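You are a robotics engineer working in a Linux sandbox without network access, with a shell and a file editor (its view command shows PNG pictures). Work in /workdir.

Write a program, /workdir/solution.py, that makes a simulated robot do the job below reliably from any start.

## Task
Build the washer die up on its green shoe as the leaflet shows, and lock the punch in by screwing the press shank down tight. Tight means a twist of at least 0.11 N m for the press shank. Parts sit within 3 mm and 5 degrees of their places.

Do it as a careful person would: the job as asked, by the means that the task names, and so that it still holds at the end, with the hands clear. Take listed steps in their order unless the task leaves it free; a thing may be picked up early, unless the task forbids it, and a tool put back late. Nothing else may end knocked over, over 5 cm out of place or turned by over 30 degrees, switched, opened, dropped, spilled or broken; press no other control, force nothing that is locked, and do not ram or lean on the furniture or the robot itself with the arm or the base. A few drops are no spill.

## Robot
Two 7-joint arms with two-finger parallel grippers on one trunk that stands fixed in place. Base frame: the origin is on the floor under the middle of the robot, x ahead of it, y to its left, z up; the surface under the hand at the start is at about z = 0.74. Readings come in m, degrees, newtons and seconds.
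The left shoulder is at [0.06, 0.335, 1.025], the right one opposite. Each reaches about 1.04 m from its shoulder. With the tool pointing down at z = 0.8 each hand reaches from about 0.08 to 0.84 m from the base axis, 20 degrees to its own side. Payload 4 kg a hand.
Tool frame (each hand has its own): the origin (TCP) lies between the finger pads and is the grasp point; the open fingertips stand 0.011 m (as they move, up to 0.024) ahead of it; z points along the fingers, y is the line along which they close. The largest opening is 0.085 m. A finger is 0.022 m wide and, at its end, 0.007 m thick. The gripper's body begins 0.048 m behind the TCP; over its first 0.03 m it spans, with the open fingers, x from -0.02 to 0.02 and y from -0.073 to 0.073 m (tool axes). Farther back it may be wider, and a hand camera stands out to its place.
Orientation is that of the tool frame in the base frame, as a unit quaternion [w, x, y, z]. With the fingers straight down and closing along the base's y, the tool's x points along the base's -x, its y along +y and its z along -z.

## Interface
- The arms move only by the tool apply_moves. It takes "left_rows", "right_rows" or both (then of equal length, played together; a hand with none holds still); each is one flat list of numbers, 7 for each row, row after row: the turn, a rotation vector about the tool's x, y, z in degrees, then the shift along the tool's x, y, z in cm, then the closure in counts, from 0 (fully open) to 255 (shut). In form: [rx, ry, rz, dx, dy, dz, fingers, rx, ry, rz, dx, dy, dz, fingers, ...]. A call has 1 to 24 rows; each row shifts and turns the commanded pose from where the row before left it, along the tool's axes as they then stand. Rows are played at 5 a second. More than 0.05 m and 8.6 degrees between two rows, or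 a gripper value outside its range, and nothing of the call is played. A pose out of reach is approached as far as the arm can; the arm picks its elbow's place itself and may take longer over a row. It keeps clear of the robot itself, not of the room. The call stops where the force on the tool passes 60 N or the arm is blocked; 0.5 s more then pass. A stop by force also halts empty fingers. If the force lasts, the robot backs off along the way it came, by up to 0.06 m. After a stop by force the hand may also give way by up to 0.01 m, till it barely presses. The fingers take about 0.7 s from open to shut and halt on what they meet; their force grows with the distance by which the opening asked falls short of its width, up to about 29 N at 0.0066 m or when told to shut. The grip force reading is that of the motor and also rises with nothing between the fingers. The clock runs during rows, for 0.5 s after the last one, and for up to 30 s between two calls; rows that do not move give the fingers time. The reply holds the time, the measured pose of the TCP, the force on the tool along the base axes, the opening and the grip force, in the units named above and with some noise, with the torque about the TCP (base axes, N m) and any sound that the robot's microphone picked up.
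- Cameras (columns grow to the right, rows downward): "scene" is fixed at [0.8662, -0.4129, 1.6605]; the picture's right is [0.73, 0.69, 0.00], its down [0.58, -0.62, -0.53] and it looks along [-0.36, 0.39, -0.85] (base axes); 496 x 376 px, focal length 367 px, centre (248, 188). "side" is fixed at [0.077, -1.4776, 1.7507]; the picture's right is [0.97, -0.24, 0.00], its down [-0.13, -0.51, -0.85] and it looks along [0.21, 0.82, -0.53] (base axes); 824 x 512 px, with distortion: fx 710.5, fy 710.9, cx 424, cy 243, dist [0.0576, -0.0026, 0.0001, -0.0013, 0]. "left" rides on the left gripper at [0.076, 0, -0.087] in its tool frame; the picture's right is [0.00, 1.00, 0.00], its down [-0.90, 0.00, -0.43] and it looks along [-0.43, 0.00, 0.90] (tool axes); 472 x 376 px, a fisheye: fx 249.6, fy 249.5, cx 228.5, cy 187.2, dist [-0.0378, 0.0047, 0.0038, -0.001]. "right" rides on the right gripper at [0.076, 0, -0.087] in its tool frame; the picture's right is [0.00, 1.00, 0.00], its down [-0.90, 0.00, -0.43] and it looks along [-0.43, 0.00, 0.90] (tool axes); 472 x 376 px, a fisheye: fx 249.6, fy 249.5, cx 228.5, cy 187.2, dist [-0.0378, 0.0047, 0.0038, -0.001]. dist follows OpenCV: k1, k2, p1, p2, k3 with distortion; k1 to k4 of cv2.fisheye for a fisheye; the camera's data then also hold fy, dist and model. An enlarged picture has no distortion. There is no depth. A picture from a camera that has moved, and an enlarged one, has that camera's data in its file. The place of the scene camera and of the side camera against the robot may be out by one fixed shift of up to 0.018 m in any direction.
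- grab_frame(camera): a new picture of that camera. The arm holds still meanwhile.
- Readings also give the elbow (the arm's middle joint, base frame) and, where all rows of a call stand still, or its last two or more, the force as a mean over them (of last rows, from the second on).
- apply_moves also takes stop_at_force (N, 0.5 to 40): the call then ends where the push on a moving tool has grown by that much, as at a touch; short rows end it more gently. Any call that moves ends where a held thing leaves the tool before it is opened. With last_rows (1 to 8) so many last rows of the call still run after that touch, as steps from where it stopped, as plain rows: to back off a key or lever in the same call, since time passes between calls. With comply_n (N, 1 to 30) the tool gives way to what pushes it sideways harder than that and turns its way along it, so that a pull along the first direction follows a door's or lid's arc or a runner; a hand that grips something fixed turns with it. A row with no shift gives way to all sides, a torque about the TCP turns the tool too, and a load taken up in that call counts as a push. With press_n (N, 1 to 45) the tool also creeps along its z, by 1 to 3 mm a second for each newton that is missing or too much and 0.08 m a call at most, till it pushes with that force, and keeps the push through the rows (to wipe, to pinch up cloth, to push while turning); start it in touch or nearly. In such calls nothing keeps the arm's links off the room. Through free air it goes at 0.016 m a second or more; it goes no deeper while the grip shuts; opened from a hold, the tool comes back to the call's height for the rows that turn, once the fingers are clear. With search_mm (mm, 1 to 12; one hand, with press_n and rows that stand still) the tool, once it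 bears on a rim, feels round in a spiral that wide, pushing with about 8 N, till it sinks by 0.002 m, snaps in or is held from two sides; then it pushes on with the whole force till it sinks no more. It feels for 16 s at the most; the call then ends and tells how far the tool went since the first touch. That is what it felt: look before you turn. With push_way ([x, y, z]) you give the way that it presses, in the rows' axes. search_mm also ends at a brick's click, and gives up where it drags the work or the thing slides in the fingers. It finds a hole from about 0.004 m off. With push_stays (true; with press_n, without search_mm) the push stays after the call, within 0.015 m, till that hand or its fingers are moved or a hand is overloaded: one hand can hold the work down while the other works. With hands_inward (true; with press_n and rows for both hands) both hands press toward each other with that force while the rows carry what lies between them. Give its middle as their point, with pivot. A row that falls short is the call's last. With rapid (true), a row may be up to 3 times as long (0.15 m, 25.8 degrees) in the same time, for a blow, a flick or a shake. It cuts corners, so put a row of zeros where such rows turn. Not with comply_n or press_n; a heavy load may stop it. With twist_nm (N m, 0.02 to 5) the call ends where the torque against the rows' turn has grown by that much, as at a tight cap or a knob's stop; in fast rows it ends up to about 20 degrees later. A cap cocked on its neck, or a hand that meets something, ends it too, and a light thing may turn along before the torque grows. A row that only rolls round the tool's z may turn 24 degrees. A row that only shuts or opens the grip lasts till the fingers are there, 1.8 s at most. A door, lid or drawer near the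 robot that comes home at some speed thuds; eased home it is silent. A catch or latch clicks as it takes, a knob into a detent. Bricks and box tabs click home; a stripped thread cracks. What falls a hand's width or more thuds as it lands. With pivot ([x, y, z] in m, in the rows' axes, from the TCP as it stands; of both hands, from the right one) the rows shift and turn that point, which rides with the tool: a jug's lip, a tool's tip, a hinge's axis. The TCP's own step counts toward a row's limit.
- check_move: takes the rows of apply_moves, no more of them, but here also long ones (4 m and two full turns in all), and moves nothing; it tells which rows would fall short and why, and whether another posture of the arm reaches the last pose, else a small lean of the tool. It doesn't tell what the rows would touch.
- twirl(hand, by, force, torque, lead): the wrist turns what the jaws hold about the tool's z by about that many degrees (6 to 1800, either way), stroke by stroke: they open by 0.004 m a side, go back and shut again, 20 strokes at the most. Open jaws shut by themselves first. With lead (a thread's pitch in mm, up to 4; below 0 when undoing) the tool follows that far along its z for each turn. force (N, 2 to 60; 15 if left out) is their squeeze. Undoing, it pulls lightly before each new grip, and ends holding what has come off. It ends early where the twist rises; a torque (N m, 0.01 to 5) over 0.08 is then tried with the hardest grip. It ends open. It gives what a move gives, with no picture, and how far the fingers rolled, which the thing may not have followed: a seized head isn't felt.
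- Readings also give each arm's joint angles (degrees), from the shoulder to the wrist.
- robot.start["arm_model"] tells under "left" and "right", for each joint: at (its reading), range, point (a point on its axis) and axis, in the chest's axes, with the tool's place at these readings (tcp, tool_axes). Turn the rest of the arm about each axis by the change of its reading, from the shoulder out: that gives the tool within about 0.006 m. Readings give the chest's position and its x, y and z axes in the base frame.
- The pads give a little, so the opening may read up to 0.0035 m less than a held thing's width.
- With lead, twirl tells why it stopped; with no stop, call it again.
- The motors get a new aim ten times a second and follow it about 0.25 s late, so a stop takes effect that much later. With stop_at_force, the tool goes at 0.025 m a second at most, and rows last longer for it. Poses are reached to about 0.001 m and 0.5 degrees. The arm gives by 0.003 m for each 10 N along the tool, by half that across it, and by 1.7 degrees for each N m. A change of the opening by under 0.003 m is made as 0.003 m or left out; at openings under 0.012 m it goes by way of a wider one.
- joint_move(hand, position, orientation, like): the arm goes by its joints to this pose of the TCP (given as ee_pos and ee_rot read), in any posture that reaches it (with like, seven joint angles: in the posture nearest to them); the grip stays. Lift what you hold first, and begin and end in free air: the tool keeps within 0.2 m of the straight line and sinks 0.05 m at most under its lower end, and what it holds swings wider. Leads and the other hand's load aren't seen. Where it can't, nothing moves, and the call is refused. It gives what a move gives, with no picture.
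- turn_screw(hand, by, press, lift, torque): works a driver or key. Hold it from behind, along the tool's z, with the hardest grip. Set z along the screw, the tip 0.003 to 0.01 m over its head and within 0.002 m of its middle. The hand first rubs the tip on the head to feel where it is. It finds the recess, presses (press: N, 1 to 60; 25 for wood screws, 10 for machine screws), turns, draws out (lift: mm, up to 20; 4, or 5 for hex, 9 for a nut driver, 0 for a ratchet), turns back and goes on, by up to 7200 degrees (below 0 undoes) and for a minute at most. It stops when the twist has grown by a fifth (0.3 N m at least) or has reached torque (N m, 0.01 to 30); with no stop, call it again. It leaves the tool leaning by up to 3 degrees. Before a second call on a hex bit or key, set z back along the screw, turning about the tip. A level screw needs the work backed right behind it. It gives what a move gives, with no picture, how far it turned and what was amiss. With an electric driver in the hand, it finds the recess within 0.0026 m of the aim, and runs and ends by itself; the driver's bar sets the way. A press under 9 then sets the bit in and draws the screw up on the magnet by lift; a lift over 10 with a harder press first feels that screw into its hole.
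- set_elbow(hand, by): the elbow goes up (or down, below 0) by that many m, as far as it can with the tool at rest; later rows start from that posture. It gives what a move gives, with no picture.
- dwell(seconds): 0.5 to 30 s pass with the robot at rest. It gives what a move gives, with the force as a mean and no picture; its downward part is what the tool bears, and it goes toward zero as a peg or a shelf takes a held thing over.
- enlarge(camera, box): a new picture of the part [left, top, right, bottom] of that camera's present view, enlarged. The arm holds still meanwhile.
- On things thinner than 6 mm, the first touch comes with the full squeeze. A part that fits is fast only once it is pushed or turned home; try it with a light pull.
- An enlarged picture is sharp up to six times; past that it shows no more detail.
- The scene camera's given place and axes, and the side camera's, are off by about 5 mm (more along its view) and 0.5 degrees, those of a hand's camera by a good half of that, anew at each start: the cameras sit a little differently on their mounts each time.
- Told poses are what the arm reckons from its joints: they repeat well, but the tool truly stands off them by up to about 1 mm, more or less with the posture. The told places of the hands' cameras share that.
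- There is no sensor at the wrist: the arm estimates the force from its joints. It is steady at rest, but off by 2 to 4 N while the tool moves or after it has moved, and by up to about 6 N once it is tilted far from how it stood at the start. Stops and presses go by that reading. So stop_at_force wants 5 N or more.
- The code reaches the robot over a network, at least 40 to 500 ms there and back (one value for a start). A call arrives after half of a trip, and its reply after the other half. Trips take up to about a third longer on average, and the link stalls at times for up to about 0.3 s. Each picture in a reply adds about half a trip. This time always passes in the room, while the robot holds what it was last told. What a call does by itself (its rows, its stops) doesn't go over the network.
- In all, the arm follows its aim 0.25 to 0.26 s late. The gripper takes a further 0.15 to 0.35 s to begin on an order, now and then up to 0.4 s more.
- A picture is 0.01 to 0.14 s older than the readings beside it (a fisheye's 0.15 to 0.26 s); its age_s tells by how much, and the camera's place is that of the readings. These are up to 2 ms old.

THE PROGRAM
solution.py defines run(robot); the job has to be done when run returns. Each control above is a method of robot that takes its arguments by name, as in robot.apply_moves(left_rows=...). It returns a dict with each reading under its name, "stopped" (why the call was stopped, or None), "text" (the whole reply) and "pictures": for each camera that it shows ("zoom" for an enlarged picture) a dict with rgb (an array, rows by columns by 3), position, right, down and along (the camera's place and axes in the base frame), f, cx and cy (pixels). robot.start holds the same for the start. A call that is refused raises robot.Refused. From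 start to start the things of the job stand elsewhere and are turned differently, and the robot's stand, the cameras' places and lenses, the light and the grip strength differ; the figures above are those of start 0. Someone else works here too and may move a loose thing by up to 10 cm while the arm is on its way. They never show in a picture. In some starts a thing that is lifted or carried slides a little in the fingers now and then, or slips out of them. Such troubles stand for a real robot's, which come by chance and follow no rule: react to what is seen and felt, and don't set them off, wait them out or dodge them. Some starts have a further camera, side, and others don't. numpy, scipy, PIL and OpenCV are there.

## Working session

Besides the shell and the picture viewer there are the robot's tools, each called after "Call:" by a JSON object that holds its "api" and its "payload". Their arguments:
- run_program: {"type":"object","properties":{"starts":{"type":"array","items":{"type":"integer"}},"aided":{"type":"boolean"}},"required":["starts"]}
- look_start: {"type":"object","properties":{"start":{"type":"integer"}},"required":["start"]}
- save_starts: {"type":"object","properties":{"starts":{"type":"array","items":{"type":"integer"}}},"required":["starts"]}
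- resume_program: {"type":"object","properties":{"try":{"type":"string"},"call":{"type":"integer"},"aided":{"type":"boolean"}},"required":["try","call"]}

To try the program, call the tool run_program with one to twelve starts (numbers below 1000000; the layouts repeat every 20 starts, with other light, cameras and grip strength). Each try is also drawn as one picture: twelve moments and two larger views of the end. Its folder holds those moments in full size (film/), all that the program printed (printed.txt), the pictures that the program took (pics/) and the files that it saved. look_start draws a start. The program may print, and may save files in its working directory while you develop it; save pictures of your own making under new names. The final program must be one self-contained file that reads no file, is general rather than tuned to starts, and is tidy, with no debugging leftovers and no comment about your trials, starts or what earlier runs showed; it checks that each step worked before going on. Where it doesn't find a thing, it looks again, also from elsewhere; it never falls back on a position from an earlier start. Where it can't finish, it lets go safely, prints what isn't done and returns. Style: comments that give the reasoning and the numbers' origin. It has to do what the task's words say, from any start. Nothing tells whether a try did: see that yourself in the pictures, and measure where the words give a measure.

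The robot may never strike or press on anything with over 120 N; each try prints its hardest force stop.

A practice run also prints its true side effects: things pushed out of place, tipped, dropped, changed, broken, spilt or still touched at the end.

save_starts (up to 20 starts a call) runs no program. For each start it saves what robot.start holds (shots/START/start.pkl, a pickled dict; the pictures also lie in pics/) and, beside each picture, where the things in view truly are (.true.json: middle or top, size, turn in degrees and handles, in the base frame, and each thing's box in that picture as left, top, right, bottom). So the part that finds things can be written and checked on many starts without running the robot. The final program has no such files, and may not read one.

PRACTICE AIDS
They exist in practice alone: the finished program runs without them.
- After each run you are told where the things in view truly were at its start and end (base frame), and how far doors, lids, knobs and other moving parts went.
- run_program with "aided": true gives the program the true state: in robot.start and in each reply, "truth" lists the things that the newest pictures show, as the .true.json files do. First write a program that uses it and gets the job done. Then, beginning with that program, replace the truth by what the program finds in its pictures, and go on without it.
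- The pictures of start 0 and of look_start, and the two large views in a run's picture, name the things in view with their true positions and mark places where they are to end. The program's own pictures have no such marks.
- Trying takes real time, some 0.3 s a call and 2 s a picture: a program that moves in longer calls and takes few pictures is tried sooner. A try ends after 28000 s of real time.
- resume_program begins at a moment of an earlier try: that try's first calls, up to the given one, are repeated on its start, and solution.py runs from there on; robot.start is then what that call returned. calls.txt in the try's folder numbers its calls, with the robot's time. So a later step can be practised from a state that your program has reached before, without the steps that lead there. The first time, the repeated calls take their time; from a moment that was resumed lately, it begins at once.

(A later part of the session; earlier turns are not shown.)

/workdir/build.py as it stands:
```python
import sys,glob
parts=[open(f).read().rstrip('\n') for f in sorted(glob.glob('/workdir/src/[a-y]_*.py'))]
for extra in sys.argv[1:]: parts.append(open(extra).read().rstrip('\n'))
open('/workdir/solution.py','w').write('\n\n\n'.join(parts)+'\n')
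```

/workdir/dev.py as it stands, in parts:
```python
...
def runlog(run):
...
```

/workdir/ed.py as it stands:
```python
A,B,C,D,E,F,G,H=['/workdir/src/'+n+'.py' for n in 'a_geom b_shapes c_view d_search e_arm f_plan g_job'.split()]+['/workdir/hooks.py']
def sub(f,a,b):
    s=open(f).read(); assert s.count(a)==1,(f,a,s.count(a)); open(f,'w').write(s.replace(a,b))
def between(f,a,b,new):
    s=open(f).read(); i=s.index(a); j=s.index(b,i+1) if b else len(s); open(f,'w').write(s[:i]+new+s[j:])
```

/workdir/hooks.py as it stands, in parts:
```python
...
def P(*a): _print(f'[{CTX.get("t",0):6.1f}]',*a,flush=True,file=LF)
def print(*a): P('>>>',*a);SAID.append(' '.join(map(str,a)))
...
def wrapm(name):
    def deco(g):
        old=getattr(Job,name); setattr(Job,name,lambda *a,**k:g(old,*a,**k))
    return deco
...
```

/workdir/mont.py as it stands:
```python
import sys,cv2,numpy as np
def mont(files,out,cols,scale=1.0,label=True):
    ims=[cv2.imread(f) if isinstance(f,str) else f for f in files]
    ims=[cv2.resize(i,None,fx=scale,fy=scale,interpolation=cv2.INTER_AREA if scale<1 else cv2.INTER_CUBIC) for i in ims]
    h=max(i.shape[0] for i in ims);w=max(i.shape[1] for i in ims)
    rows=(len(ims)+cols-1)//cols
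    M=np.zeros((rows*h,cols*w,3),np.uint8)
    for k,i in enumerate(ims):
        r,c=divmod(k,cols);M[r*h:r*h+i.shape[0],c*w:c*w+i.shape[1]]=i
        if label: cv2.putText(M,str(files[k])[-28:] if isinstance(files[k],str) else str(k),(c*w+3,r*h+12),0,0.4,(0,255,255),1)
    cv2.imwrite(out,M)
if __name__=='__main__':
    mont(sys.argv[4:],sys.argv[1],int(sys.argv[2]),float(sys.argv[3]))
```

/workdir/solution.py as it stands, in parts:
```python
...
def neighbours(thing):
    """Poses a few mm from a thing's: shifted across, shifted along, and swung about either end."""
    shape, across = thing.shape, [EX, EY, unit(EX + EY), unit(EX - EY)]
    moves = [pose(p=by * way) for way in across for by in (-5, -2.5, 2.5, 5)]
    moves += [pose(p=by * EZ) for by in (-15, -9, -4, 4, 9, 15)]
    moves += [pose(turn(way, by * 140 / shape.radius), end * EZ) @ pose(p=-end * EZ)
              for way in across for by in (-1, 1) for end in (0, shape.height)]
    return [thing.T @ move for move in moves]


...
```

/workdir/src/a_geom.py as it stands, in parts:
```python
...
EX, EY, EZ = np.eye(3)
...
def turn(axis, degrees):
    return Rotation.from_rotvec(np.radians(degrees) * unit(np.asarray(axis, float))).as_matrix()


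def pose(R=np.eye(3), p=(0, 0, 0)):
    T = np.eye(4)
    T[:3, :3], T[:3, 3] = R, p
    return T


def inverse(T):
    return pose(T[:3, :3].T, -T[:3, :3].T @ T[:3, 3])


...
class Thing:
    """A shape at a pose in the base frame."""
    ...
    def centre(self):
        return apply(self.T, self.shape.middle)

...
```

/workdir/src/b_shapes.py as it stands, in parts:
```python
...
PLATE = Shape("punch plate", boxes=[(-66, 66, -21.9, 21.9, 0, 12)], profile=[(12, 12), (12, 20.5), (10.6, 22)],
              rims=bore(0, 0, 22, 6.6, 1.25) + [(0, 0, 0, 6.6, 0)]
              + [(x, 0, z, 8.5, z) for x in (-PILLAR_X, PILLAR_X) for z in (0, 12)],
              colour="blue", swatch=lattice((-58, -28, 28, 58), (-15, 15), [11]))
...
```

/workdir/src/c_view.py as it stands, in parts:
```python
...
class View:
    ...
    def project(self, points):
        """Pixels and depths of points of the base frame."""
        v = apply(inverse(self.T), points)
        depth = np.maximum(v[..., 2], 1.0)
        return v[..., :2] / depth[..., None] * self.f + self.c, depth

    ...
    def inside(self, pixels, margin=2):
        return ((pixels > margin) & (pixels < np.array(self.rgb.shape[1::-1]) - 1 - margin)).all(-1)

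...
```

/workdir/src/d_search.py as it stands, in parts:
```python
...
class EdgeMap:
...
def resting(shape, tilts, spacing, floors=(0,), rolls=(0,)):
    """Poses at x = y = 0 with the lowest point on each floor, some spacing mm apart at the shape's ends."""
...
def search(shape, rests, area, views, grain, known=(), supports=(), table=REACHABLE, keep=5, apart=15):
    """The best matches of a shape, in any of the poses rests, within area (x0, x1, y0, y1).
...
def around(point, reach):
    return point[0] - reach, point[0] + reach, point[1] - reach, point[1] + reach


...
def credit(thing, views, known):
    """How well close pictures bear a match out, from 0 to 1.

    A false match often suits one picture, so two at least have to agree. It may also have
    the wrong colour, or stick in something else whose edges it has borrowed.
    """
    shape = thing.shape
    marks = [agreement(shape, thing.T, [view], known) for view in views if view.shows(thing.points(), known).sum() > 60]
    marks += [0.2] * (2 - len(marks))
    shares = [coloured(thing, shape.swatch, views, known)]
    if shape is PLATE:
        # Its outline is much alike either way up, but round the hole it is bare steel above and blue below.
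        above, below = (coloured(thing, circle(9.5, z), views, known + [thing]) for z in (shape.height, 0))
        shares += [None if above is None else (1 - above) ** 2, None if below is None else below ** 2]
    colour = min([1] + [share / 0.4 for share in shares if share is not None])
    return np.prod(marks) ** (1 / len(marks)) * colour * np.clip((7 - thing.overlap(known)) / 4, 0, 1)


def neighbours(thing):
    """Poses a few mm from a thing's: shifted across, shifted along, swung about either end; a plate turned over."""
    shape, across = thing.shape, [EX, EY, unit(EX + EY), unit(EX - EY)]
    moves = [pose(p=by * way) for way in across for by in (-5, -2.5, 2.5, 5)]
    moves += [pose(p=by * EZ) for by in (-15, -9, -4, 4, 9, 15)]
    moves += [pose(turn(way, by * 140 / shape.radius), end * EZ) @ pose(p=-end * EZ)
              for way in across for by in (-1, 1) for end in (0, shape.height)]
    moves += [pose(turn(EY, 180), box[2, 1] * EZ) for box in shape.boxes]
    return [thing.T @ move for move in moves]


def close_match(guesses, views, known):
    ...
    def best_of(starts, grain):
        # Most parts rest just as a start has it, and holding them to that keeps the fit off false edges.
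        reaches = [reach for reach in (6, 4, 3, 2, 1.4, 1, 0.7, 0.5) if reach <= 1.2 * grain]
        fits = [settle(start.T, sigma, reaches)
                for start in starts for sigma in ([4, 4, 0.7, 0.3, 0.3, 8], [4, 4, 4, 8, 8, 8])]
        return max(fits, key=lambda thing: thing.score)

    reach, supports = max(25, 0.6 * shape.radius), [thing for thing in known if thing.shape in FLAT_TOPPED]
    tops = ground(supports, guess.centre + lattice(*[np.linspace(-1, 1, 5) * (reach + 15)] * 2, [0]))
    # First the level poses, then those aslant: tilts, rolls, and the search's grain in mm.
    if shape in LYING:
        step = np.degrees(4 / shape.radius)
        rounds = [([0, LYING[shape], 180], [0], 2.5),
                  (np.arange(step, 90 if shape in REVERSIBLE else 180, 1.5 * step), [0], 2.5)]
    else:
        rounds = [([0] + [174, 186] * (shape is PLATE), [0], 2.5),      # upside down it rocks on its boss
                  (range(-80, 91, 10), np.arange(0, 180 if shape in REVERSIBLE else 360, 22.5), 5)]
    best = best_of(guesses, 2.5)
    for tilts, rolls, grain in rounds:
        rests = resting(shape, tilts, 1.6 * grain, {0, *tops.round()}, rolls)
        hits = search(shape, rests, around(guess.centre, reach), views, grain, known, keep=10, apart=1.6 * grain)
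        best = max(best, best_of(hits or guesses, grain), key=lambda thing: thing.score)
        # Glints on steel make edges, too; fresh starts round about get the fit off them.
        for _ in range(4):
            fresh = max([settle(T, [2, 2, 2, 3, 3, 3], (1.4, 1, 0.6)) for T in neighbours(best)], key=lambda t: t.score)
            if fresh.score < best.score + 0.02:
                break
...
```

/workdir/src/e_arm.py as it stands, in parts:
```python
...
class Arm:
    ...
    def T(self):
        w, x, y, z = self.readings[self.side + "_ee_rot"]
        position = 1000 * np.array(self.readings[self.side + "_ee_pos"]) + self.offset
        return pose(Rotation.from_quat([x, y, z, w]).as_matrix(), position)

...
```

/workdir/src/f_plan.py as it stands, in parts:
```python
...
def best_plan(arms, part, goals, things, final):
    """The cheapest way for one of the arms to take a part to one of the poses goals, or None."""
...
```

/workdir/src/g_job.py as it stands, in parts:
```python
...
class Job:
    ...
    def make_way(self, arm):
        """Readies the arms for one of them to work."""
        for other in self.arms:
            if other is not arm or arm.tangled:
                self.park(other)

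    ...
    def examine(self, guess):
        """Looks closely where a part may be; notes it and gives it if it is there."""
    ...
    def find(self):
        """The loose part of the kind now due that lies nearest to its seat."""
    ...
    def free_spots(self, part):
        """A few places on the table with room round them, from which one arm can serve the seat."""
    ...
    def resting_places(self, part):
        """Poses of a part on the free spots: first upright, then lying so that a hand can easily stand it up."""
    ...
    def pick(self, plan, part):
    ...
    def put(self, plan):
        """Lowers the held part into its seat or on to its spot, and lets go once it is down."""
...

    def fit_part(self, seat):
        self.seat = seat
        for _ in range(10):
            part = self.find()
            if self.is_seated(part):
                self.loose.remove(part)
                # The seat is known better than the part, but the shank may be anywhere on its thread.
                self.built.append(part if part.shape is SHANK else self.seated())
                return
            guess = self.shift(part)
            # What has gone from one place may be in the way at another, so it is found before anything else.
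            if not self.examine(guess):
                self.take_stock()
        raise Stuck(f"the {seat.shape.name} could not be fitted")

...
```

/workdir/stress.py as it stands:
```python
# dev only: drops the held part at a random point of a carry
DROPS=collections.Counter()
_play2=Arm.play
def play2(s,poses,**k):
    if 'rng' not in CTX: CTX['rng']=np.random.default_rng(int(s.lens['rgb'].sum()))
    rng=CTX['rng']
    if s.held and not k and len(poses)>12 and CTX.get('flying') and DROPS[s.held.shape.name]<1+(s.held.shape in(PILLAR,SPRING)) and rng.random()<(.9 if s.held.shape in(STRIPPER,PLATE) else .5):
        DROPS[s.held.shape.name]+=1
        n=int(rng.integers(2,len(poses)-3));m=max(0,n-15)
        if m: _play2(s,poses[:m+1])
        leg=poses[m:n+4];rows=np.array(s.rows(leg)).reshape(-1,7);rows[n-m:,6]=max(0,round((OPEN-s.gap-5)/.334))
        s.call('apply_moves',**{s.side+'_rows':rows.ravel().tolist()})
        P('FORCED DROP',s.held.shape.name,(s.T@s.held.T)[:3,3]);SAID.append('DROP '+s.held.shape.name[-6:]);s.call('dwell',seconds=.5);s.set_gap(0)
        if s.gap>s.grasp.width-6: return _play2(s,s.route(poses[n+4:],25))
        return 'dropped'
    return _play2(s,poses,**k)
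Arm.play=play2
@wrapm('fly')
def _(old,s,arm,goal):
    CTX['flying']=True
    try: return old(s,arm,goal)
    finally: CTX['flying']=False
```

View /workdir/v/m.png

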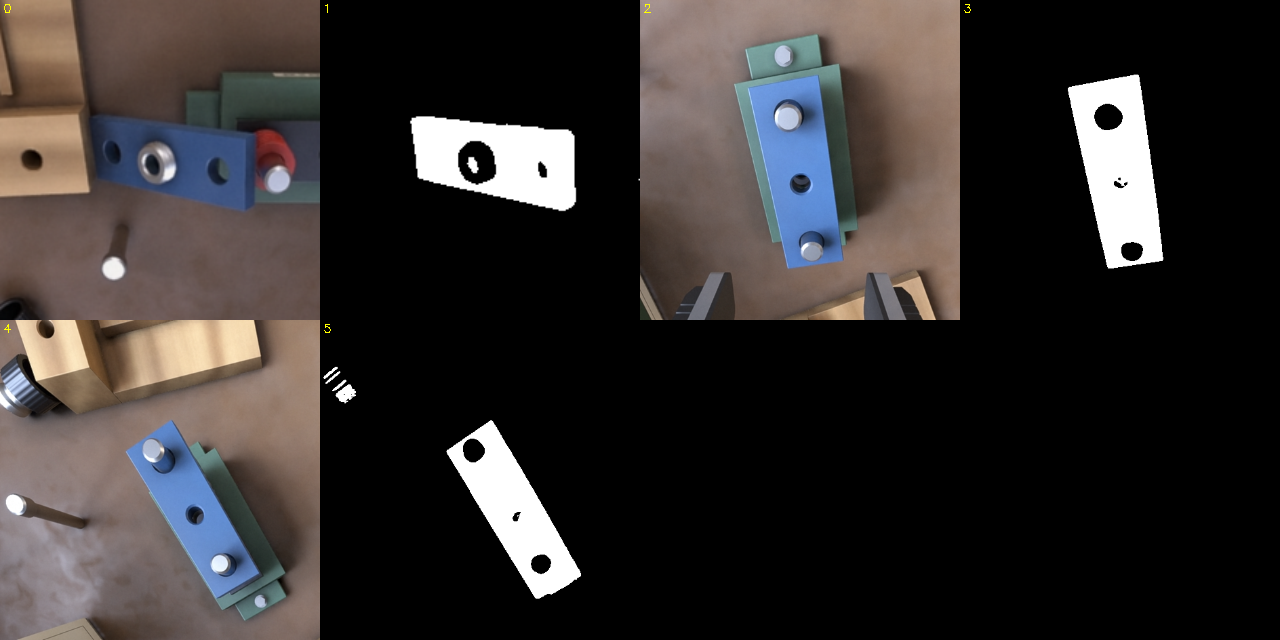

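```bash
cd /workdir && python3 - <<'EOF'
from dev import *
l=[l for l in runlog('023_start42') if l['tag']=='survey' and l['t']>1245][0]
V=l['views'];K=l['known']
for v in V: print(v.project(np.array([580,-212,790.]))[0].round(),v.rgb.shape,v.T[:3,3].round())
rests=resting(PLATE,[0],5.4,(0,23))
for known in (K,[]):
  for views in (V,[v for v in V if v.inside(v.project(np.array([580,-212,790.]))[0],20)]):
    print([(h.centre.round(),round(h.score,2)) for h in search(PLATE,rests,around([580,-212],60),views,3.4,known,keep=3,apart=8)])
EOF
grep -A12 "1245.3\] SURVEY" runs/023_start42/log.txt | cut -c1-160
```

```text
[-93. 459.] (472, 472, 3) [ 286.  201. 1158.]
[-201.  255.] (472, 472, 3) [ 483.  201. 1146.]
[-456.  258.] (472, 472, 3) [ 483.  462. 1145.]
[-300.  463.] (472, 472, 3) [ 285.  461. 1158.]
[223. 462.] (472, 472, 3) [ 280. -200. 1161.]
[222. 258.] (472, 472, 3) [ 477. -199. 1148.]
[490. 259.] (472, 472, 3) [ 478. -460. 1148.]
[427. 461.] (472, 472, 3) [ 279. -459. 1160.]
[]
[(array([ 598., -177.,  751.]), np.float64(0.14)), (array([ 591., -207.,  751.]), np.float64(0.11)), (array([ 598., -177.,  774.]), np.float64(0.11))]
[(array([ 585., -214.,  774.]), np.float64(0.23)), (array([ 588., -214.,  774.]), np.float64(0.17)), (array([ 588., -211.,  774.]), np.float64(0.17))]
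[(array([ 585., -218.,  774.]), np.float64(0.32)), (array([ 591., -218.,  751.]), np.float64(0.28)), (array([ 585., -218.,  774.]), np.float64(0.25))]
[1245.3] SURVEY
[1286.4]  gone: plate holder [ 503.  -329.4  761.8]
[1286.4]  overview punch plate: [ 586. -191.  775.] 0.20 [ 600. -177.  752.] 0.12 2s
[1286.4]  overview plate holder: [ 504. -342.  762.] 0.65 6s
[1286.4] SURVEY
[1331.1]  overview punch plate: [ 584. -190.  750.] 0.16 2s
[1331.1] SURVEY
[1369.6]  overview punch plate: [ 583. -186.  751.] 0.17 2s
[1369.6] SURVEY
[1406.1]  overview punch plate: [ 586. -192.  775.] 0.20 [ 601. -172.  752.] 0.13 2s
[1406.1] >>> Stopped, as the punch plate can't be found. Parts not fitted: punch plate, piercing punch, press shank. The press shank is not known to be tight.
[1411.2] >>> END t=1411 cpu=322
```

```bash
cd /workdir && python3 - <<'EOF'
from ed import *
sub(D,"    moves += [pose(turn(EY, 180), box[2, 1] * EZ) for box in shape.boxes]\n","")
sub(D,"shifted across, shifted along, swung about either end; a plate turned over.","shifted across, shifted along, and swung about either end.")
sub(D,'''    best = best_of(guesses, 2.5)
''','''    if shape is PLATE:
        guesses = guesses + [Thing(shape, thing.T @ pose(turn(EY, 180), shape.boxes[0, 2, 1] * EZ)) for thing in guesses]
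    best = best_of(guesses, 2.5)
''')
EOF
cat > exp2.py <<'EOF'
# dev only: turns the punch plate over first
@wrapm('fit_part')
def _(old,job,seat):
    if seat.shape is PLATE and not CTX.get('flipped'):
        CTX['flipped']=True;job.seat=seat
        for k in (1,2):
            part=job.find();job.loose.remove(part)
            goals=job.resting_places(part)[1] if k==1 else np.array([pose(turn(EZ,y),s) for s in job.free_spots(part) for y in range(0,360,15)])@resting(PLATE,[174],999)[0]
            plan=best_plan(job.arms,part,goals,job.things,False);job.make_way(plan.arm)
            job.pick(plan,part);job.put(plan);job.examine(Thing(PLATE,plan.place@inverse(plan.grasp.T)))
        P('FLIPPED')
    return old(job,seat)
EOF
python3 build.py hooks.py exp2.py && python3 -c "import solution"; rm -f log.txt
```

```text
(no output)
```

Call:
{"api": "run_program", "payload": {"starts": [0,17], "aided": true}}

```text
start 0: the program ran to its end; ended at 1472 s after 690 calls; force stops 0; side effects: none; picture: runs/024_start0/film.png
truly, at the start (base frame, m): guide pillar middle [0.662, 0.232, 0.801], turned -123.0 degrees; die spring middle [0.603, -0.044, 0.756], turned 11.0 degrees; guide pillar middle [0.614, 0.158, 0.801], turned -123.0 degrees; die spring middle [0.657, 0.063, 0.756], turned -88.0 degrees; die ring middle [0.392, 0.186, 0.75], turned 41.0 degrees; stripper plate middle [0.423, -0.229, 0.768], turned -100.0 degrees; punch plate middle [0.494, -0.241, 0.774], turned -100.0 degrees; piercing punch middle [0.685, -0.264, 0.774], turned -111.0 degrees; press shank middle [0.595, -0.416, 0.758], turned -109.0 degrees; plate holder middle [0.494, -0.241, 0.762], turned -100.0 degrees; pillar holder middle [0.583, 0.231, 0.76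], turned -123.0 degrees
truly, at the end (base frame, m): guide pillar middle [0.526, -0.004, 0.796], turned 157.0 degrees; die spring middle [0.526, -0.096, 0.803], turned 77.0 degrees; guide pillar middle [0.525, -0.096, 0.796], turned -78.0 degrees; die spring middle [0.525, -0.003, 0.803], turned 7.0 degrees; die ring middle [0.525, -0.05, 0.767], turned 82.0 degrees; stripper plate middle [0.525, -0.05, 0.782], turned -90.0 degrees; punch plate middle [0.525, -0.05, 0.83], turned -91.0 degrees; piercing punch middle [0.525, -0.05, 0.818], turned -178.0 degrees; press shank middle [0.525, -0.05, 0.856], turned -6.0 degrees; plate holder middle [0.494, -0.241, 0.762], turned -100.0 degrees; pillar holder middle [0.583, 0.231, 0.76], turned -123.0 degrees
slip. | slip. | slip. | DONE. | END t=1471 cpu=224

start 17: the program ran to its end; ended at 1334 s after 601 calls; force stops 0; side effects: none; picture: runs/024_start17/film.png
truly, at the start (base frame, m): guide pillar middle [0.656, 0.389, 0.801], turned -97.0 degrees; die spring middle [0.705, 0.117, 0.756], turned -137.0 degrees; guide pillar middle [0.646, 0.301, 0.801], turned -97.0 degrees; die spring middle [0.555, -0.021, 0.756], turned -93.0 degrees; die ring middle [0.515, 0.441, 0.756], turned -139.0 degrees; stripper plate middle [0.447, -0.159, 0.768], turned -80.0 degrees; punch plate middle [0.518, -0.146, 0.774], turned -80.0 degrees; piercing punch middle [0.797, -0.033, 0.774], turned -31.0 degrees; press shank middle [0.735, -0.157, 0.758], turned 8.0 degrees; pillar holder middle [0.585, 0.353, 0.76], turned -97.0 degrees; plate holder middle [0.518, -0.146, 0.762], turned -80.0 degrees
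truly, at the end (base frame, m): guide pillar middle [0.575, 0.147, 0.796], turned -79.0 degrees; die spring middle [0.574, 0.146, 0.803], turned -122.0 degrees; guide pillar middle [0.575, 0.055, 0.796], turned 131.0 degrees; die spring middle [0.575, 0.055, 0.803], turned -45.0 degrees; die ring middle [0.575, 0.1, 0.767], turned 63.0 degrees; stripper plate middle [0.575, 0.101, 0.782], turned -89.0 degrees; punch plate middle [0.575, 0.102, 0.83], turned 90.0 degrees; piercing punch middle [0.575, 0.101, 0.818], turned 131.0 degrees; press shank middle [0.575, 0.102, 0.856], turned -117.0 degrees; pillar holder middle [0.586, 0.353, 0.76], turned -97.0 degrees
slip. | DONE. | END t=1334 cpu=215
```

```bash
cd /workdir && for s in 0 17; do echo == $s; grep "punch plate\|FLIPPED\|>>>\|SHORT\|check:" runs/024_start$s/log.txt | grep -v "overview\|hover\|inhand" | cut -c1-200; grep -B1 ">>> Trying" runs/024_start$s/log.txt | cut -c1-100; done; grep "close(" runs/024_start17/log.txt | head -14 | cut -c1-150
```

```text
== 0
[ 155.1]   close(2) punch plate at [ 494.  -240.3  774.2] tilt 1.1 score 0.62 err [0.  0.7 0.2] true tilt 0 from [ 494.3 -240.5  774.7] 4s
[ 442.6] >>> Trying again: the part slipped out of the fingers.
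[ 747.7] >>> Trying again: the part slipped out of the fingers.
[ 862.0]   close(2) punch plate at [601.5 438.1 806.3] tilt 90.1 score 0.52 err [-0.5  0.1  0.3] true tilt 90 from [600.9 439.  806. ] 4s
[ 910.7]   close(2) punch plate at [680.9 439.4 751.3] tilt 180.0 score 0.68 err [-0.1  0.4  0.3] true tilt 180 from [680.9 439.  752. ] 5s
[ 910.7] FLIPPED
[ 910.7] PLAN punch plate left final=False pitch -130 w 43.8 cost 1.6 pick [676.8 446.3 769.5] lean 50 [592.  53. 122.] place [596.2 456.6 814.1] lean 40 [578.  61. -62.] 1s
[ 959.8]   close(2) punch plate at [601.1 439.6 806. ] tilt 90.0 score 0.57 err [0.1 0.6 0. ] true tilt 90 from [600.9 439.  806. ] 4s
[ 959.8] PLAN punch plate left final=True pitch -20 w 43.8 cost 0.0 pick [602.6 433.8 810.1] lean 70 [ 653.  108. -145.] place [524.9 -45.  836. ] lean 20 [ 550.   41. -124.] 0s
[1010.3]   close(2) punch plate at [524.7 -49.4 830.2] tilt 2.8 score 0.51 err [-0.3  0.6  0.2] true tilt 0 from [524.9 -49.  830. ] 5s
[1092.6] >>> Trying again: the part slipped out of the fingers.
[1464.5] >>> The washer die is built up and its press shank is tight.
[1471.4] >>> END t=1471 cpu=224
[ 442.6]     apply_moves left [532.2   8.4 892.6] F [ 0.3 -0.1 -0.9] [ 25.  44. -18.  71.  14.  66. 
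[ 442.6] >>> Trying again: the part slipped out of the fingers.
--
[ 747.7]   picked gap 0.0 joints [ 15.  62. -24.  51.  22.  71. -53.]
[ 747.7] >>> Trying again: the part slipped out of the fingers.
--
[1092.6]     apply_moves right [ 646.5 -377.7  811.1] F [ 1.  -2.  -2.2] [-50.  71. -47.  73.  -8.  
[1092.6] >>> Trying again: the part slipped out of the fingers.
== 17
[ 181.7]   close(2) punch plate at [ 517.4 -146.2  774.2] tilt 0.1 score 0.61 err [-0.6 -0.2  0.2] true tilt 0 from [ 517.  -146.2  774.8] 4s
[ 677.0]   close(2) punch plate at [ 630.7 -311.9  806. ] tilt 90.0 score 0.49 err [-1.3  0.1  0. ] true tilt 90 from [ 630.9 -312.   806. ] 14s
[ 727.6]   close(2) punch plate at [ 710.6 -292.7  751.4] tilt 179.7 score 0.62 err [-0.4  1.3  0.4] true tilt 180 from [ 710.9 -292.   752. ] 4s
[ 727.6] FLIPPED
[ 727.6] PLAN punch plate right final=False pitch -130 w 43.8 cost 1.6 pick [ 708.7 -300.5  769.7] lean 50 [ 620.   57. -117.] place [ 606.2 -294.4  814.1] lean 40 [544.  73. -40.] 1s
[ 771.1]   close(2) punch plate at [ 610.9 -313.1  807.8] tilt 90.3 score 0.49 err [-1.1 -0.1  1.8] true tilt 90 from [ 610.9 -312.   806. ] 18s
[ 771.1] PLAN punch plate right final=True pitch -20 w 43.8 cost 0.0 pick [ 612.4 -318.9  811.8] lean 70 [ 684.  101. -130.] place [574.9  96.  836. ] lean 20 [614.  49. 125.] 0s
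[ 835.9]   close(2) punch plate at [575.3 100.5 830.3] tilt 0.5 score 0.53 err [-0.7  0.5  0.3] true tilt 0 from [574.9 100.  830. ] 4s
[ 958.0] >>> Trying again: the part slipped out of the fingers.
[1327.9] >>> The washer die is built up and its press shank is tight.
[1334.1] >>> END t=1334 cpu=215
[ 958.0]   picked gap 0.0 joints [15. 60. -0. 53.  2. 62. -8.]
[ 958.0] >>> Trying again: the part slipped out of the fingers.
[ 181.7]   close(2) punch plate at [ 517.4 -146.2  774.2] tilt 0.1 score 0.61 err [-0.6 -0.2  0.2] true tilt 0 from [ 517.  -146.2  774.8] 4s
[ 196.3]   close(2) stripper plate at [ 445.8 -158.6  768.4] tilt 0.3 score 0.56 err [-1.2  0.4  0.4] true tilt 0 from [ 445.6 -158.5  769.3] 4s
[ 216.8]   close(2) die spring at [554.6 -20.8 756. ] tilt 179.5 score 0.65 err [-0.4  0.2  0. ] true tilt 0 from [554.4 -20.8 756.5] 2s
[ 235.6]   close(2) die spring at [704.8 116.9 755.7] tilt 0.6 score 0.64 err [-0.2 -0.1 -0.3] true tilt 0 from [704.3 117.4 755.8] 2s
[ 255.9]   close(2) guide pillar at [645.6 301.3 800.8] tilt 0.3 score 0.66 err [-0.4  0.3 -0.2] true tilt 0 from [644.8 301.4 801. ] 3s
[ 265.9]   close(2) guide pillar at [655.8 388.7 801.2] tilt 0.1 score 0.59 err [-0.2 -0.3  0.2] true tilt 0 from [653.7 388.9 799.5] 3s
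[ 293.6]   close(2) piercing punch at [796.4 -33.6 774.7] tilt 0.2 score 0.65 err [-0.6 -0.6  0.7] true tilt 0 from [796.1 -33.1 774.6] 3s
[ 321.6]   close(2) press shank at [ 734.8 -156.8  758. ] tilt 103.0 score 0.58 err [-0.2  0.2 -0. ] true tilt 103 from [ 733.9 -156.4  757.9] 4s
[ 342.5]   close(2) die ring at [515.  440.6 757. ] tilt 37.5 score 0.67 err [ 0.  -0.4  1. ] true tilt 38 from [514.7 440.2 757.7] 3s
[ 395.1]   close(2) die ring at [575.3  99.8 767.3] tilt 0.5 score 0.70 err [ 0.3 -0.2  0.3] true tilt 0 from [574.9 100.  767. ] 3s
[ 445.5]   close(2) guide pillar at [574.5  53.9 796.4] tilt 0.2 score 0.49 err [-0.5 -0.1  0.4] true tilt 0 from [575.1  54.  796. ] 8s
[ 489.9]   close(2) guide pillar at [574.8 145.9 796.3] tilt 0.2 score 0.64 err [-0.2 -0.1  0.3] true tilt 0 from [574.8 146.  796. ] 3s
[ 540.9]   close(2) stripper plate at [574.9  99.6 782.8] tilt 0.1 score 0.53 err [-1.1 -0.4  0.8] true tilt 0 from [574.9 100.  782. ] 2s
[ 585.9]   close(2) die spring at [575.   55.3 803.2] tilt 0.6 score 0.66 err [-0.   0.3  0.2] true tilt 0 from [575.1  54.  803. ] 2s
```

```bash
cd /workdir && python3 - <<'EOF'
from ed import *
sub(D,"[0] + [174, 186] * (shape is PLATE)","[0] + [174, 180, 186] * (shape is PLATE)")
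EOF
python3 build.py hooks.py stress.py && python3 -c "import solution"; rm -f log.txt
```

```text
(no output)
```

Call:
{"api": "run_program", "payload": {"starts": [46,47,48,49,50,51,52,53], "aided": true}}

```text
start 46: the program ran to its end; ended at 45 s after 33 calls; force stops 0; side effects: none; picture: runs/025_start46/film.png
truly, at the start (base frame, m): guide pillar middle [0.554, 0.36, 0.801], turned -84.0 degrees; die spring middle [0.675, 0.075, 0.756], turned -79.0 degrees; guide pillar middle [0.563, 0.272, 0.801], turned -84.0 degrees; die spring middle [0.63, -0.044, 0.756], turned -56.0 degrees; die ring middle [0.643, 0.4, 0.75], turned -137.0 degrees; stripper plate middle [0.484, -0.228, 0.768], turned -84.0 degrees; punch plate middle [0.556, -0.22, 0.774], turned -84.0 degrees; piercing punch middle [0.685, -0.086, 0.774], turned -46.0 degrees; press shank middle [0.688, -0.356, 0.758], turned 179.0 degrees; plate holder middle [0.556, -0.22, 0.762], turned -84.0 degrees; pillar holder middle [0.493, 0.309, 0.76], turned -84.0 degrees
truly, at the end (base frame, m): guide pillar middle [0.554, 0.36, 0.801], turned -84.0 degrees; die spring middle [0.675, 0.075, 0.756], turned -79.0 degrees; guide pillar middle [0.563, 0.272, 0.801], turned -84.0 degrees; die spring middle [0.63, -0.044, 0.756], turned -56.0 degrees; die ring middle [0.643, 0.4, 0.75], turned -137.0 degrees; stripper plate middle [0.484, -0.228, 0.768], turned -84.0 degrees; punch plate middle [0.556, -0.22, 0.774], turned -84.0 degrees; piercing punch middle [0.685, -0.086, 0.774], turned -46.0 degrees; press shank middle [0.688, -0.356, 0.758], turned 179.0 degrees; pillar holder middle [0.493, 0.309, 0.76], turned -84.0 degrees; plate holder middle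 [0.556, -0.22, 0.762], turned -84.0 degrees
f.fly(arm, T, thing)
    ~~~~~~~~^^^^^^^^^^^^^^^
  File "solution.py", line 1578, in <lambda>
    old=getattr(Job,name); setattr(Job,name,lambda *a,**k:g(old,*a,**k))
                                                          ~^^^^^^^^^^^^
TypeError: _() takes 4 positional arguments but 5 were given
 | END t=45 cpu=4

start 47: the program ran to its end; ended at 38 s after 29 calls; force stops 0; side effects: none; picture: runs/025_start47/film.png
truly, at the start (base frame, m): guide pillar middle [0.525, 0.265, 0.801], turned -83.0 degrees; die spring middle [0.486, 0.343, 0.756], turned -12.0 degrees; guide pillar middle [0.536, 0.177, 0.801], turned -83.0 degrees; die spring middle [0.27, 0.272, 0.756], turned -124.0 degrees; die ring middle [0.36, -0.002, 0.75], turned -62.0 degrees; stripper plate middle [0.278, -0.225, 0.768], turned -88.0 degrees; punch plate middle [0.35, -0.222, 0.774], turned -88.0 degrees; piercing punch middle [0.698, -0.161, 0.774], turned -13.0 degrees; press shank middle [0.462, -0.354, 0.758], turned -166.0 degrees; pillar holder middle [0.465, 0.212, 0.76], turned -83.0 degrees; plate holder middle [0.35, -0.222, 0.762], turned -88.0 degrees; washer die leaflet middle [0.749, 0.312, 0.873], turned -104.0 degrees
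truly, at the end (base frame, m): guide pillar middle [0.525, 0.265, 0.801], turned -83.0 degrees; die spring middle [0.486, 0.343, 0.756], turned -12.0 degrees; guide pillar middle [0.536, 0.177, 0.801], turned -83.0 degrees; die spring middle [0.27, 0.272, 0.756], turned -124.0 degrees; die ring middle [0.36, -0.002, 0.75], turned -62.0 degrees; stripper plate middle [0.278, -0.225, 0.768], turned -88.0 degrees; punch plate middle [0.35, -0.222, 0.774], turned -88.0 degrees; piercing punch middle [0.698, -0.161, 0.774], turned -13.0 degrees; press shank middle [0.462, -0.354, 0.758], turned -166.0 degrees; plate holder middle [0.35, -0.222, 0.762], turned -88.0 degrees; pillar holder middle [0.465, 0.212, 0.76], turned -83.0 degrees; washer die leaflet middle [0.749, 0.312, 0.873], turned -104.0 degrees
f.fly(arm, T, thing)
    ~~~~~~~~^^^^^^^^^^^^^^^
  File "solution.py", line 1578, in <lambda>
    old=getattr(Job,name); setattr(Job,name,lambda *a,**k:g(old,*a,**k))
                                                          ~^^^^^^^^^^^^
TypeError: _() takes 4 positional arguments but 5 were given
 | END t=34 cpu=4

start 48: the program ran to its end; ended at 53 s after 33 calls; force stops 0; side effects: none; picture: runs/025_start48/film.png
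truly, at the start (base frame, m): guide pillar middle [0.478, 0.383, 0.801], turned -76.0 degrees; die spring middle [0.39, 0.073, 0.756], turned 119.0 degrees; guide pillar middle [0.498, 0.297, 0.801], turned -76.0 degrees; die spring middle [0.359, 0.128, 0.756], turned 13.0 degrees; die ring middle [0.424, 0.189, 0.75], turned 66.0 degrees; stripper plate middle [0.373, -0.278, 0.768], turned -55.0 degrees; punch plate middle [0.432, -0.237, 0.774], turned -55.0 degrees; piercing punch middle [0.498, -0.089, 0.774], turned -39.0 degrees; press shank middle [0.609, -0.251, 0.758], turned 112.0 degrees; pillar holder middle [0.424, 0.324, 0.76], turned -76.0 degrees; washer die leaflet middle [0.77, 0.352, 0.873], turned -84.0 degrees; plate holder middle [0.432, -0.237, 0.762], turned -55.0 degrees
truly, at the end (base frame, m): guide pillar middle [0.478, 0.383, 0.801], turned -76.0 degrees; die spring middle [0.39, 0.073, 0.756], turned 119.0 degrees; guide pillar middle [0.498, 0.297, 0.801], turned -76.0 degrees; die spring middle [0.359, 0.128, 0.756], turned 13.0 degrees; die ring middle [0.424, 0.189, 0.75], turned 66.0 degrees; stripper plate middle [0.373, -0.278, 0.768], turned -55.0 degrees; punch plate middle [0.432, -0.237, 0.774], turned -55.0 degrees; piercing punch middle [0.498, -0.089, 0.774], turned -39.0 degrees; press shank middle [0.609, -0.251, 0.758], turned 112.0 degrees; pillar holder middle [0.424, 0.324, 0.76], turned -76.0 degrees; plate holder middle [0.432, -0.237, 0.762], turned -55.0 degrees; washer die leaflet middle [0.77, 0.352, 0.873], turned -84.0 degrees
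f.fly(arm, T, thing)
    ~~~~~~~~^^^^^^^^^^^^^^^
  File "solution.py", line 1578, in <lambda>
    old=getattr(Job,name); setattr(Job,name,lambda *a,**k:g(old,*a,**k))
                                                          ~^^^^^^^^^^^^
TypeError: _() takes 4 positional arguments but 5 were given
 | END t=53 cpu=4

start 49: the program ran to its end; ended at 47 s after 29 calls; force stops 0; side effects: none; picture: runs/025_start49/film.png
truly, at the start (base frame, m): guide pillar middle [0.514, 0.315, 0.801], turned -83.0 degrees; die spring middle [0.619, 0.015, 0.756], turned 155.0 degrees; guide pillar middle [0.525, 0.228, 0.801], turned -83.0 degrees; die spring middle [0.384, -0.044, 0.756], turned -80.0 degrees; die ring middle [0.45, 0.178, 0.75], turned -179.0 degrees; stripper plate middle [0.314, -0.195, 0.768], turned -91.0 degrees; punch plate middle [0.386, -0.195, 0.774], turned -91.0 degrees; piercing punch middle [0.598, -0.154, 0.774], turned 175.0 degrees; press shank middle [0.631, -0.27, 0.758], turned -46.0 degrees; pillar holder middle [0.454, 0.263, 0.76], turned -83.0 degrees; plate holder middle [0.386, -0.195, 0.762], turned -91.0 degrees; washer die leaflet middle [0.773, 0.141, 0.873], turned -94.0 degrees
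truly, at the end (base frame, m): guide pillar middle [0.514, 0.315, 0.801], turned -83.0 degrees; die spring middle [0.619, 0.015, 0.756], turned 155.0 degrees; guide pillar middle [0.525, 0.228, 0.801], turned -83.0 degrees; die spring middle [0.384, -0.044, 0.756], turned -80.0 degrees; die ring middle [0.45, 0.178, 0.75], turned -179.0 degrees; stripper plate middle [0.314, -0.195, 0.768], turned -91.0 degrees; punch plate middle [0.386, -0.195, 0.774], turned -91.0 degrees; piercing punch middle [0.598, -0.154, 0.774], turned 175.0 degrees; press shank middle [0.631, -0.27, 0.758], turned -46.0 degrees; pillar holder middle [0.454, 0.263, 0.76], turned -83.0 degrees; plate holder middle [0.386, -0.195, 0.762], turned -91.0 degrees
f.fly(arm, T, thing)
    ~~~~~~~~^^^^^^^^^^^^^^^
  File "solution.py", line 1578, in <lambda>
    old=getattr(Job,name); setattr(Job,name,lambda *a,**k:g(old,*a,**k))
                                                          ~^^^^^^^^^^^^
TypeError: _() takes 4 positional arguments but 5 were given
 | END t=42 cpu=4

start 50: the program ran to its end; ended at 41 s after 29 calls; force stops 0; side effects: none; picture: runs/025_start50/film.png
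truly, at the start (base frame, m): guide pillar middle [0.514, 0.285, 0.801], turned -105.0 degrees; die spring middle [0.607, 0.137, 0.756], turned -128.0 degrees; guide pillar middle [0.492, 0.2, 0.801], turned -105.0 degrees; die spring middle [0.346, -0.048, 0.756], turned 82.0 degrees; die ring middle [0.295, 0.128, 0.75], turned -66.0 degrees; stripper plate middle [0.368, -0.32, 0.768], turned -62.0 degrees; punch plate middle [0.432, -0.286, 0.774], turned -62.0 degrees; piercing punch middle [0.578, -0.045, 0.774], turned 154.0 degrees; press shank middle [0.419, -0.115, 0.758], turned 3.0 degrees; plate holder middle [0.432, -0.286, 0.762], turned -62.0 degrees; pillar holder middle [0.439, 0.259, 0.76], turned -105.0 degrees; washer die leaflet middle [0.775, 0.296, 0.873], turned -89.0 degrees
truly, at the end (base frame, m): guide pillar middle [0.514, 0.285, 0.801], turned -105.0 degrees; die spring middle [0.607, 0.137, 0.756], turned -128.0 degrees; guide pillar middle [0.492, 0.2, 0.801], turned -105.0 degrees; die spring middle [0.346, -0.048, 0.756], turned 82.0 degrees; die ring middle [0.295, 0.128, 0.75], turned -66.0 degrees; stripper plate middle [0.368, -0.32, 0.768], turned -62.0 degrees; punch plate middle [0.432, -0.286, 0.774], turned -62.0 degrees; piercing punch middle [0.578, -0.045, 0.774], turned 154.0 degrees; press shank middle [0.419, -0.115, 0.758], turned 3.0 degrees; plate holder middle [0.432, -0.286, 0.762], turned -62.0 degrees; pillar holder middle [0.439, 0.259, 0.76], turned -105.0 degrees; washer die leaflet middle [0.775, 0.296, 0.873], turned -89.0 degrees
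f.fly(arm, T, thing)
    ~~~~~~~~^^^^^^^^^^^^^^^
  File "solution.py", line 1578, in <lambda>
    old=getattr(Job,name); setattr(Job,name,lambda *a,**k:g(old,*a,**k))
                                                          ~^^^^^^^^^^^^
TypeError: _() takes 4 positional arguments but 5 were given
 | END t=37 cpu=4

start 51: the program ran to its end; ended at 51 s after 29 calls; force stops 0; side effects: none; picture: runs/025_start51/film.png
truly, at the start (base frame, m): guide pillar middle [0.515, 0.395, 0.801], turned -66.0 degrees; die spring middle [0.476, 0.315, 0.77], turned -151.0 degrees; guide pillar middle [0.551, 0.315, 0.801], turned -66.0 degrees; die spring middle [0.485, 0.047, 0.756], turned -117.0 degrees; die ring middle [0.261, 0.133, 0.75], turned -178.0 degrees; stripper plate middle [0.295, -0.141, 0.768], turned -101.0 degrees; punch plate middle [0.366, -0.155, 0.774], turned -101.0 degrees; piercing punch middle [0.599, -0.252, 0.774], turned -70.0 degrees; press shank middle [0.411, -0.264, 0.762], turned -100.0 degrees; pillar holder middle [0.473, 0.327, 0.76], turned -66.0 degrees; plate holder middle [0.366, -0.155, 0.762], turned -101.0 degrees; washer die leaflet middle [0.751, 0.179, 0.873], turned -76.0 degrees
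truly, at the end (base frame, m): guide pillar middle [0.515, 0.395, 0.801], turned -66.0 degrees; die spring middle [0.476, 0.315, 0.77], turned -151.0 degrees; guide pillar middle [0.551, 0.315, 0.801], turned -66.0 degrees; die spring middle [0.485, 0.047, 0.756], turned -117.0 degrees; die ring middle [0.261, 0.133, 0.75], turned -178.0 degrees; stripper plate middle [0.295, -0.141, 0.768], turned -101.0 degrees; punch plate middle [0.366, -0.155, 0.774], turned -101.0 degrees; piercing punch middle [0.599, -0.252, 0.774], turned -70.0 degrees; press shank middle [0.411, -0.264, 0.762], turned -100.0 degrees; pillar holder middle [0.473, 0.327, 0.76], turned -66.0 degrees; plate holder middle [0.366, -0.155, 0.762], turned -101.0 degrees
f.fly(arm, T, thing)
    ~~~~~~~~^^^^^^^^^^^^^^^
  File "solution.py", line 1578, in <lambda>
    old=getattr(Job,name); setattr(Job,name,lambda *a,**k:g(old,*a,**k))
                                                          ~^^^^^^^^^^^^
TypeError: _() takes 4 positional arguments but 5 were given
 | END t=46 cpu=4

start 52: the program ran to its end; ended at 41 s after 29 calls; force stops 0; side effects: none; picture: runs/025_start52/film.png
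truly, at the start (base frame, m): guide pillar middle [0.61, 0.269, 0.801], turned -97.0 degrees; die spring middle [0.334, 0.033, 0.756], turned -175.0 degrees; guide pillar middle [0.6, 0.182, 0.801], turned -97.0 degrees; die spring middle [0.308, 0.081, 0.756], turned -166.0 degrees; die ring middle [0.571, 0.054, 0.75], turned 54.0 degrees; stripper plate middle [0.347, -0.234, 0.768], turned -68.0 degrees; punch plate middle [0.414, -0.207, 0.774], turned -68.0 degrees; piercing punch middle [0.525, -0.049, 0.774], turned -168.0 degrees; press shank middle [0.593, -0.191, 0.758], turned -84.0 degrees; pillar holder middle [0.54, 0.233, 0.76], turned -97.0 degrees; plate holder middle [0.414, -0.207, 0.762], turned -68.0 degrees; washer die leaflet middle [0.827, 0.288, 0.873], turned -92.0 degrees
truly, at the end (base frame, m): guide pillar middle [0.61, 0.269, 0.801], turned -97.0 degrees; die spring middle [0.334, 0.033, 0.756], turned -175.0 degrees; guide pillar middle [0.6, 0.182, 0.801], turned -97.0 degrees; die spring middle [0.308, 0.081, 0.756], turned -166.0 degrees; die ring middle [0.571, 0.054, 0.75], turned 54.0 degrees; stripper plate middle [0.347, -0.234, 0.768], turned -68.0 degrees; punch plate middle [0.414, -0.207, 0.774], turned -68.0 degrees; piercing punch middle [0.525, -0.049, 0.774], turned -168.0 degrees; press shank middle [0.593, -0.191, 0.758], turned -84.0 degrees; plate holder middle [0.414, -0.207, 0.762], turned -68.0 degrees; pillar holder middle [0.54, 0.233, 0.76], turned -97.0 degrees
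f.fly(arm, T, thing)
    ~~~~~~~~^^^^^^^^^^^^^^^
  File "solution.py", line 1578, in <lambda>
    old=getattr(Job,name); setattr(Job,name,lambda *a,**k:g(old,*a,**k))
                                                          ~^^^^^^^^^^^^
TypeError: _() takes 4 positional arguments but 5 were given
 | END t=36 cpu=4

start 53: the program ran to its end; ended at 50 s after 29 calls; force stops 0; side effects: none; picture: runs/025_start53/film.png
truly, at the start (base frame, m): guide pillar middle [0.407, 0.23, 0.801], turned -79.0 degrees; die spring middle [0.589, 0.087, 0.756], turned 70.0 degrees; guide pillar middle [0.424, 0.143, 0.801], turned -79.0 degrees; die spring middle [0.262, 0.044, 0.756], turned -86.0 degrees; die ring middle [0.559, 0.167, 0.75], turned -124.0 degrees; stripper plate middle [0.327, -0.306, 0.768], turned -90.0 degrees; punch plate middle [0.399, -0.306, 0.774], turned -90.0 degrees; piercing punch middle [0.539, -0.194, 0.774], turned -179.0 degrees; press shank middle [0.523, -0.271, 0.758], turned 92.0 degrees; plate holder middle [0.399, -0.306, 0.762], turned -90.0 degrees; pillar holder middle [0.351, 0.174, 0.76], turned -79.0 degrees; washer die leaflet middle [0.756, 0.123, 0.873], turned -89.0 degrees
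truly, at the end (base frame, m): guide pillar middle [0.407, 0.23, 0.801], turned -79.0 degrees; die spring middle [0.589, 0.087, 0.756], turned 70.0 degrees; guide pillar middle [0.424, 0.143, 0.801], turned -79.0 degrees; die spring middle [0.262, 0.044, 0.756], turned -86.0 degrees; die ring middle [0.559, 0.167, 0.75], turned -124.0 degrees; stripper plate middle [0.327, -0.306, 0.768], turned -90.0 degrees; punch plate middle [0.399, -0.306, 0.774], turned -90.0 degrees; piercing punch middle [0.539, -0.194, 0.774], turned -179.0 degrees; press shank middle [0.523, -0.271, 0.758], turned 92.0 degrees; plate holder middle [0.399, -0.306, 0.762], turned -90.0 degrees; pillar holder middle [0.351, 0.174, 0.76], turned -79.0 degrees
f.fly(arm, T, thing)
    ~~~~~~~~^^^^^^^^^^^^^^^
  File "solution.py", line 1578, in <lambda>
    old=getattr(Job,name); setattr(Job,name,lambda *a,**k:g(old,*a,**k))
                                                          ~^^^^^^^^^^^^
TypeError: _() takes 4 positional arguments but 5 were given
 | END t=45 cpu=4
```

```bash
cd /workdir && sed -i 's/def _(old,s,arm,goal):/def _(old,s,*a):/; s/return old(s,arm,goal)/return old(s,*a)/' stress.py && python3 build.py hooks.py stress.py && python3 -c "import solution"; rm -f log.txt; tail -6 stress.py
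```

```text
Arm.play=play2
@wrapm('fly')
def _(old,s,*a):
    CTX['flying']=True
    try: return old(s,*a)
    finally: CTX['flying']=False
```

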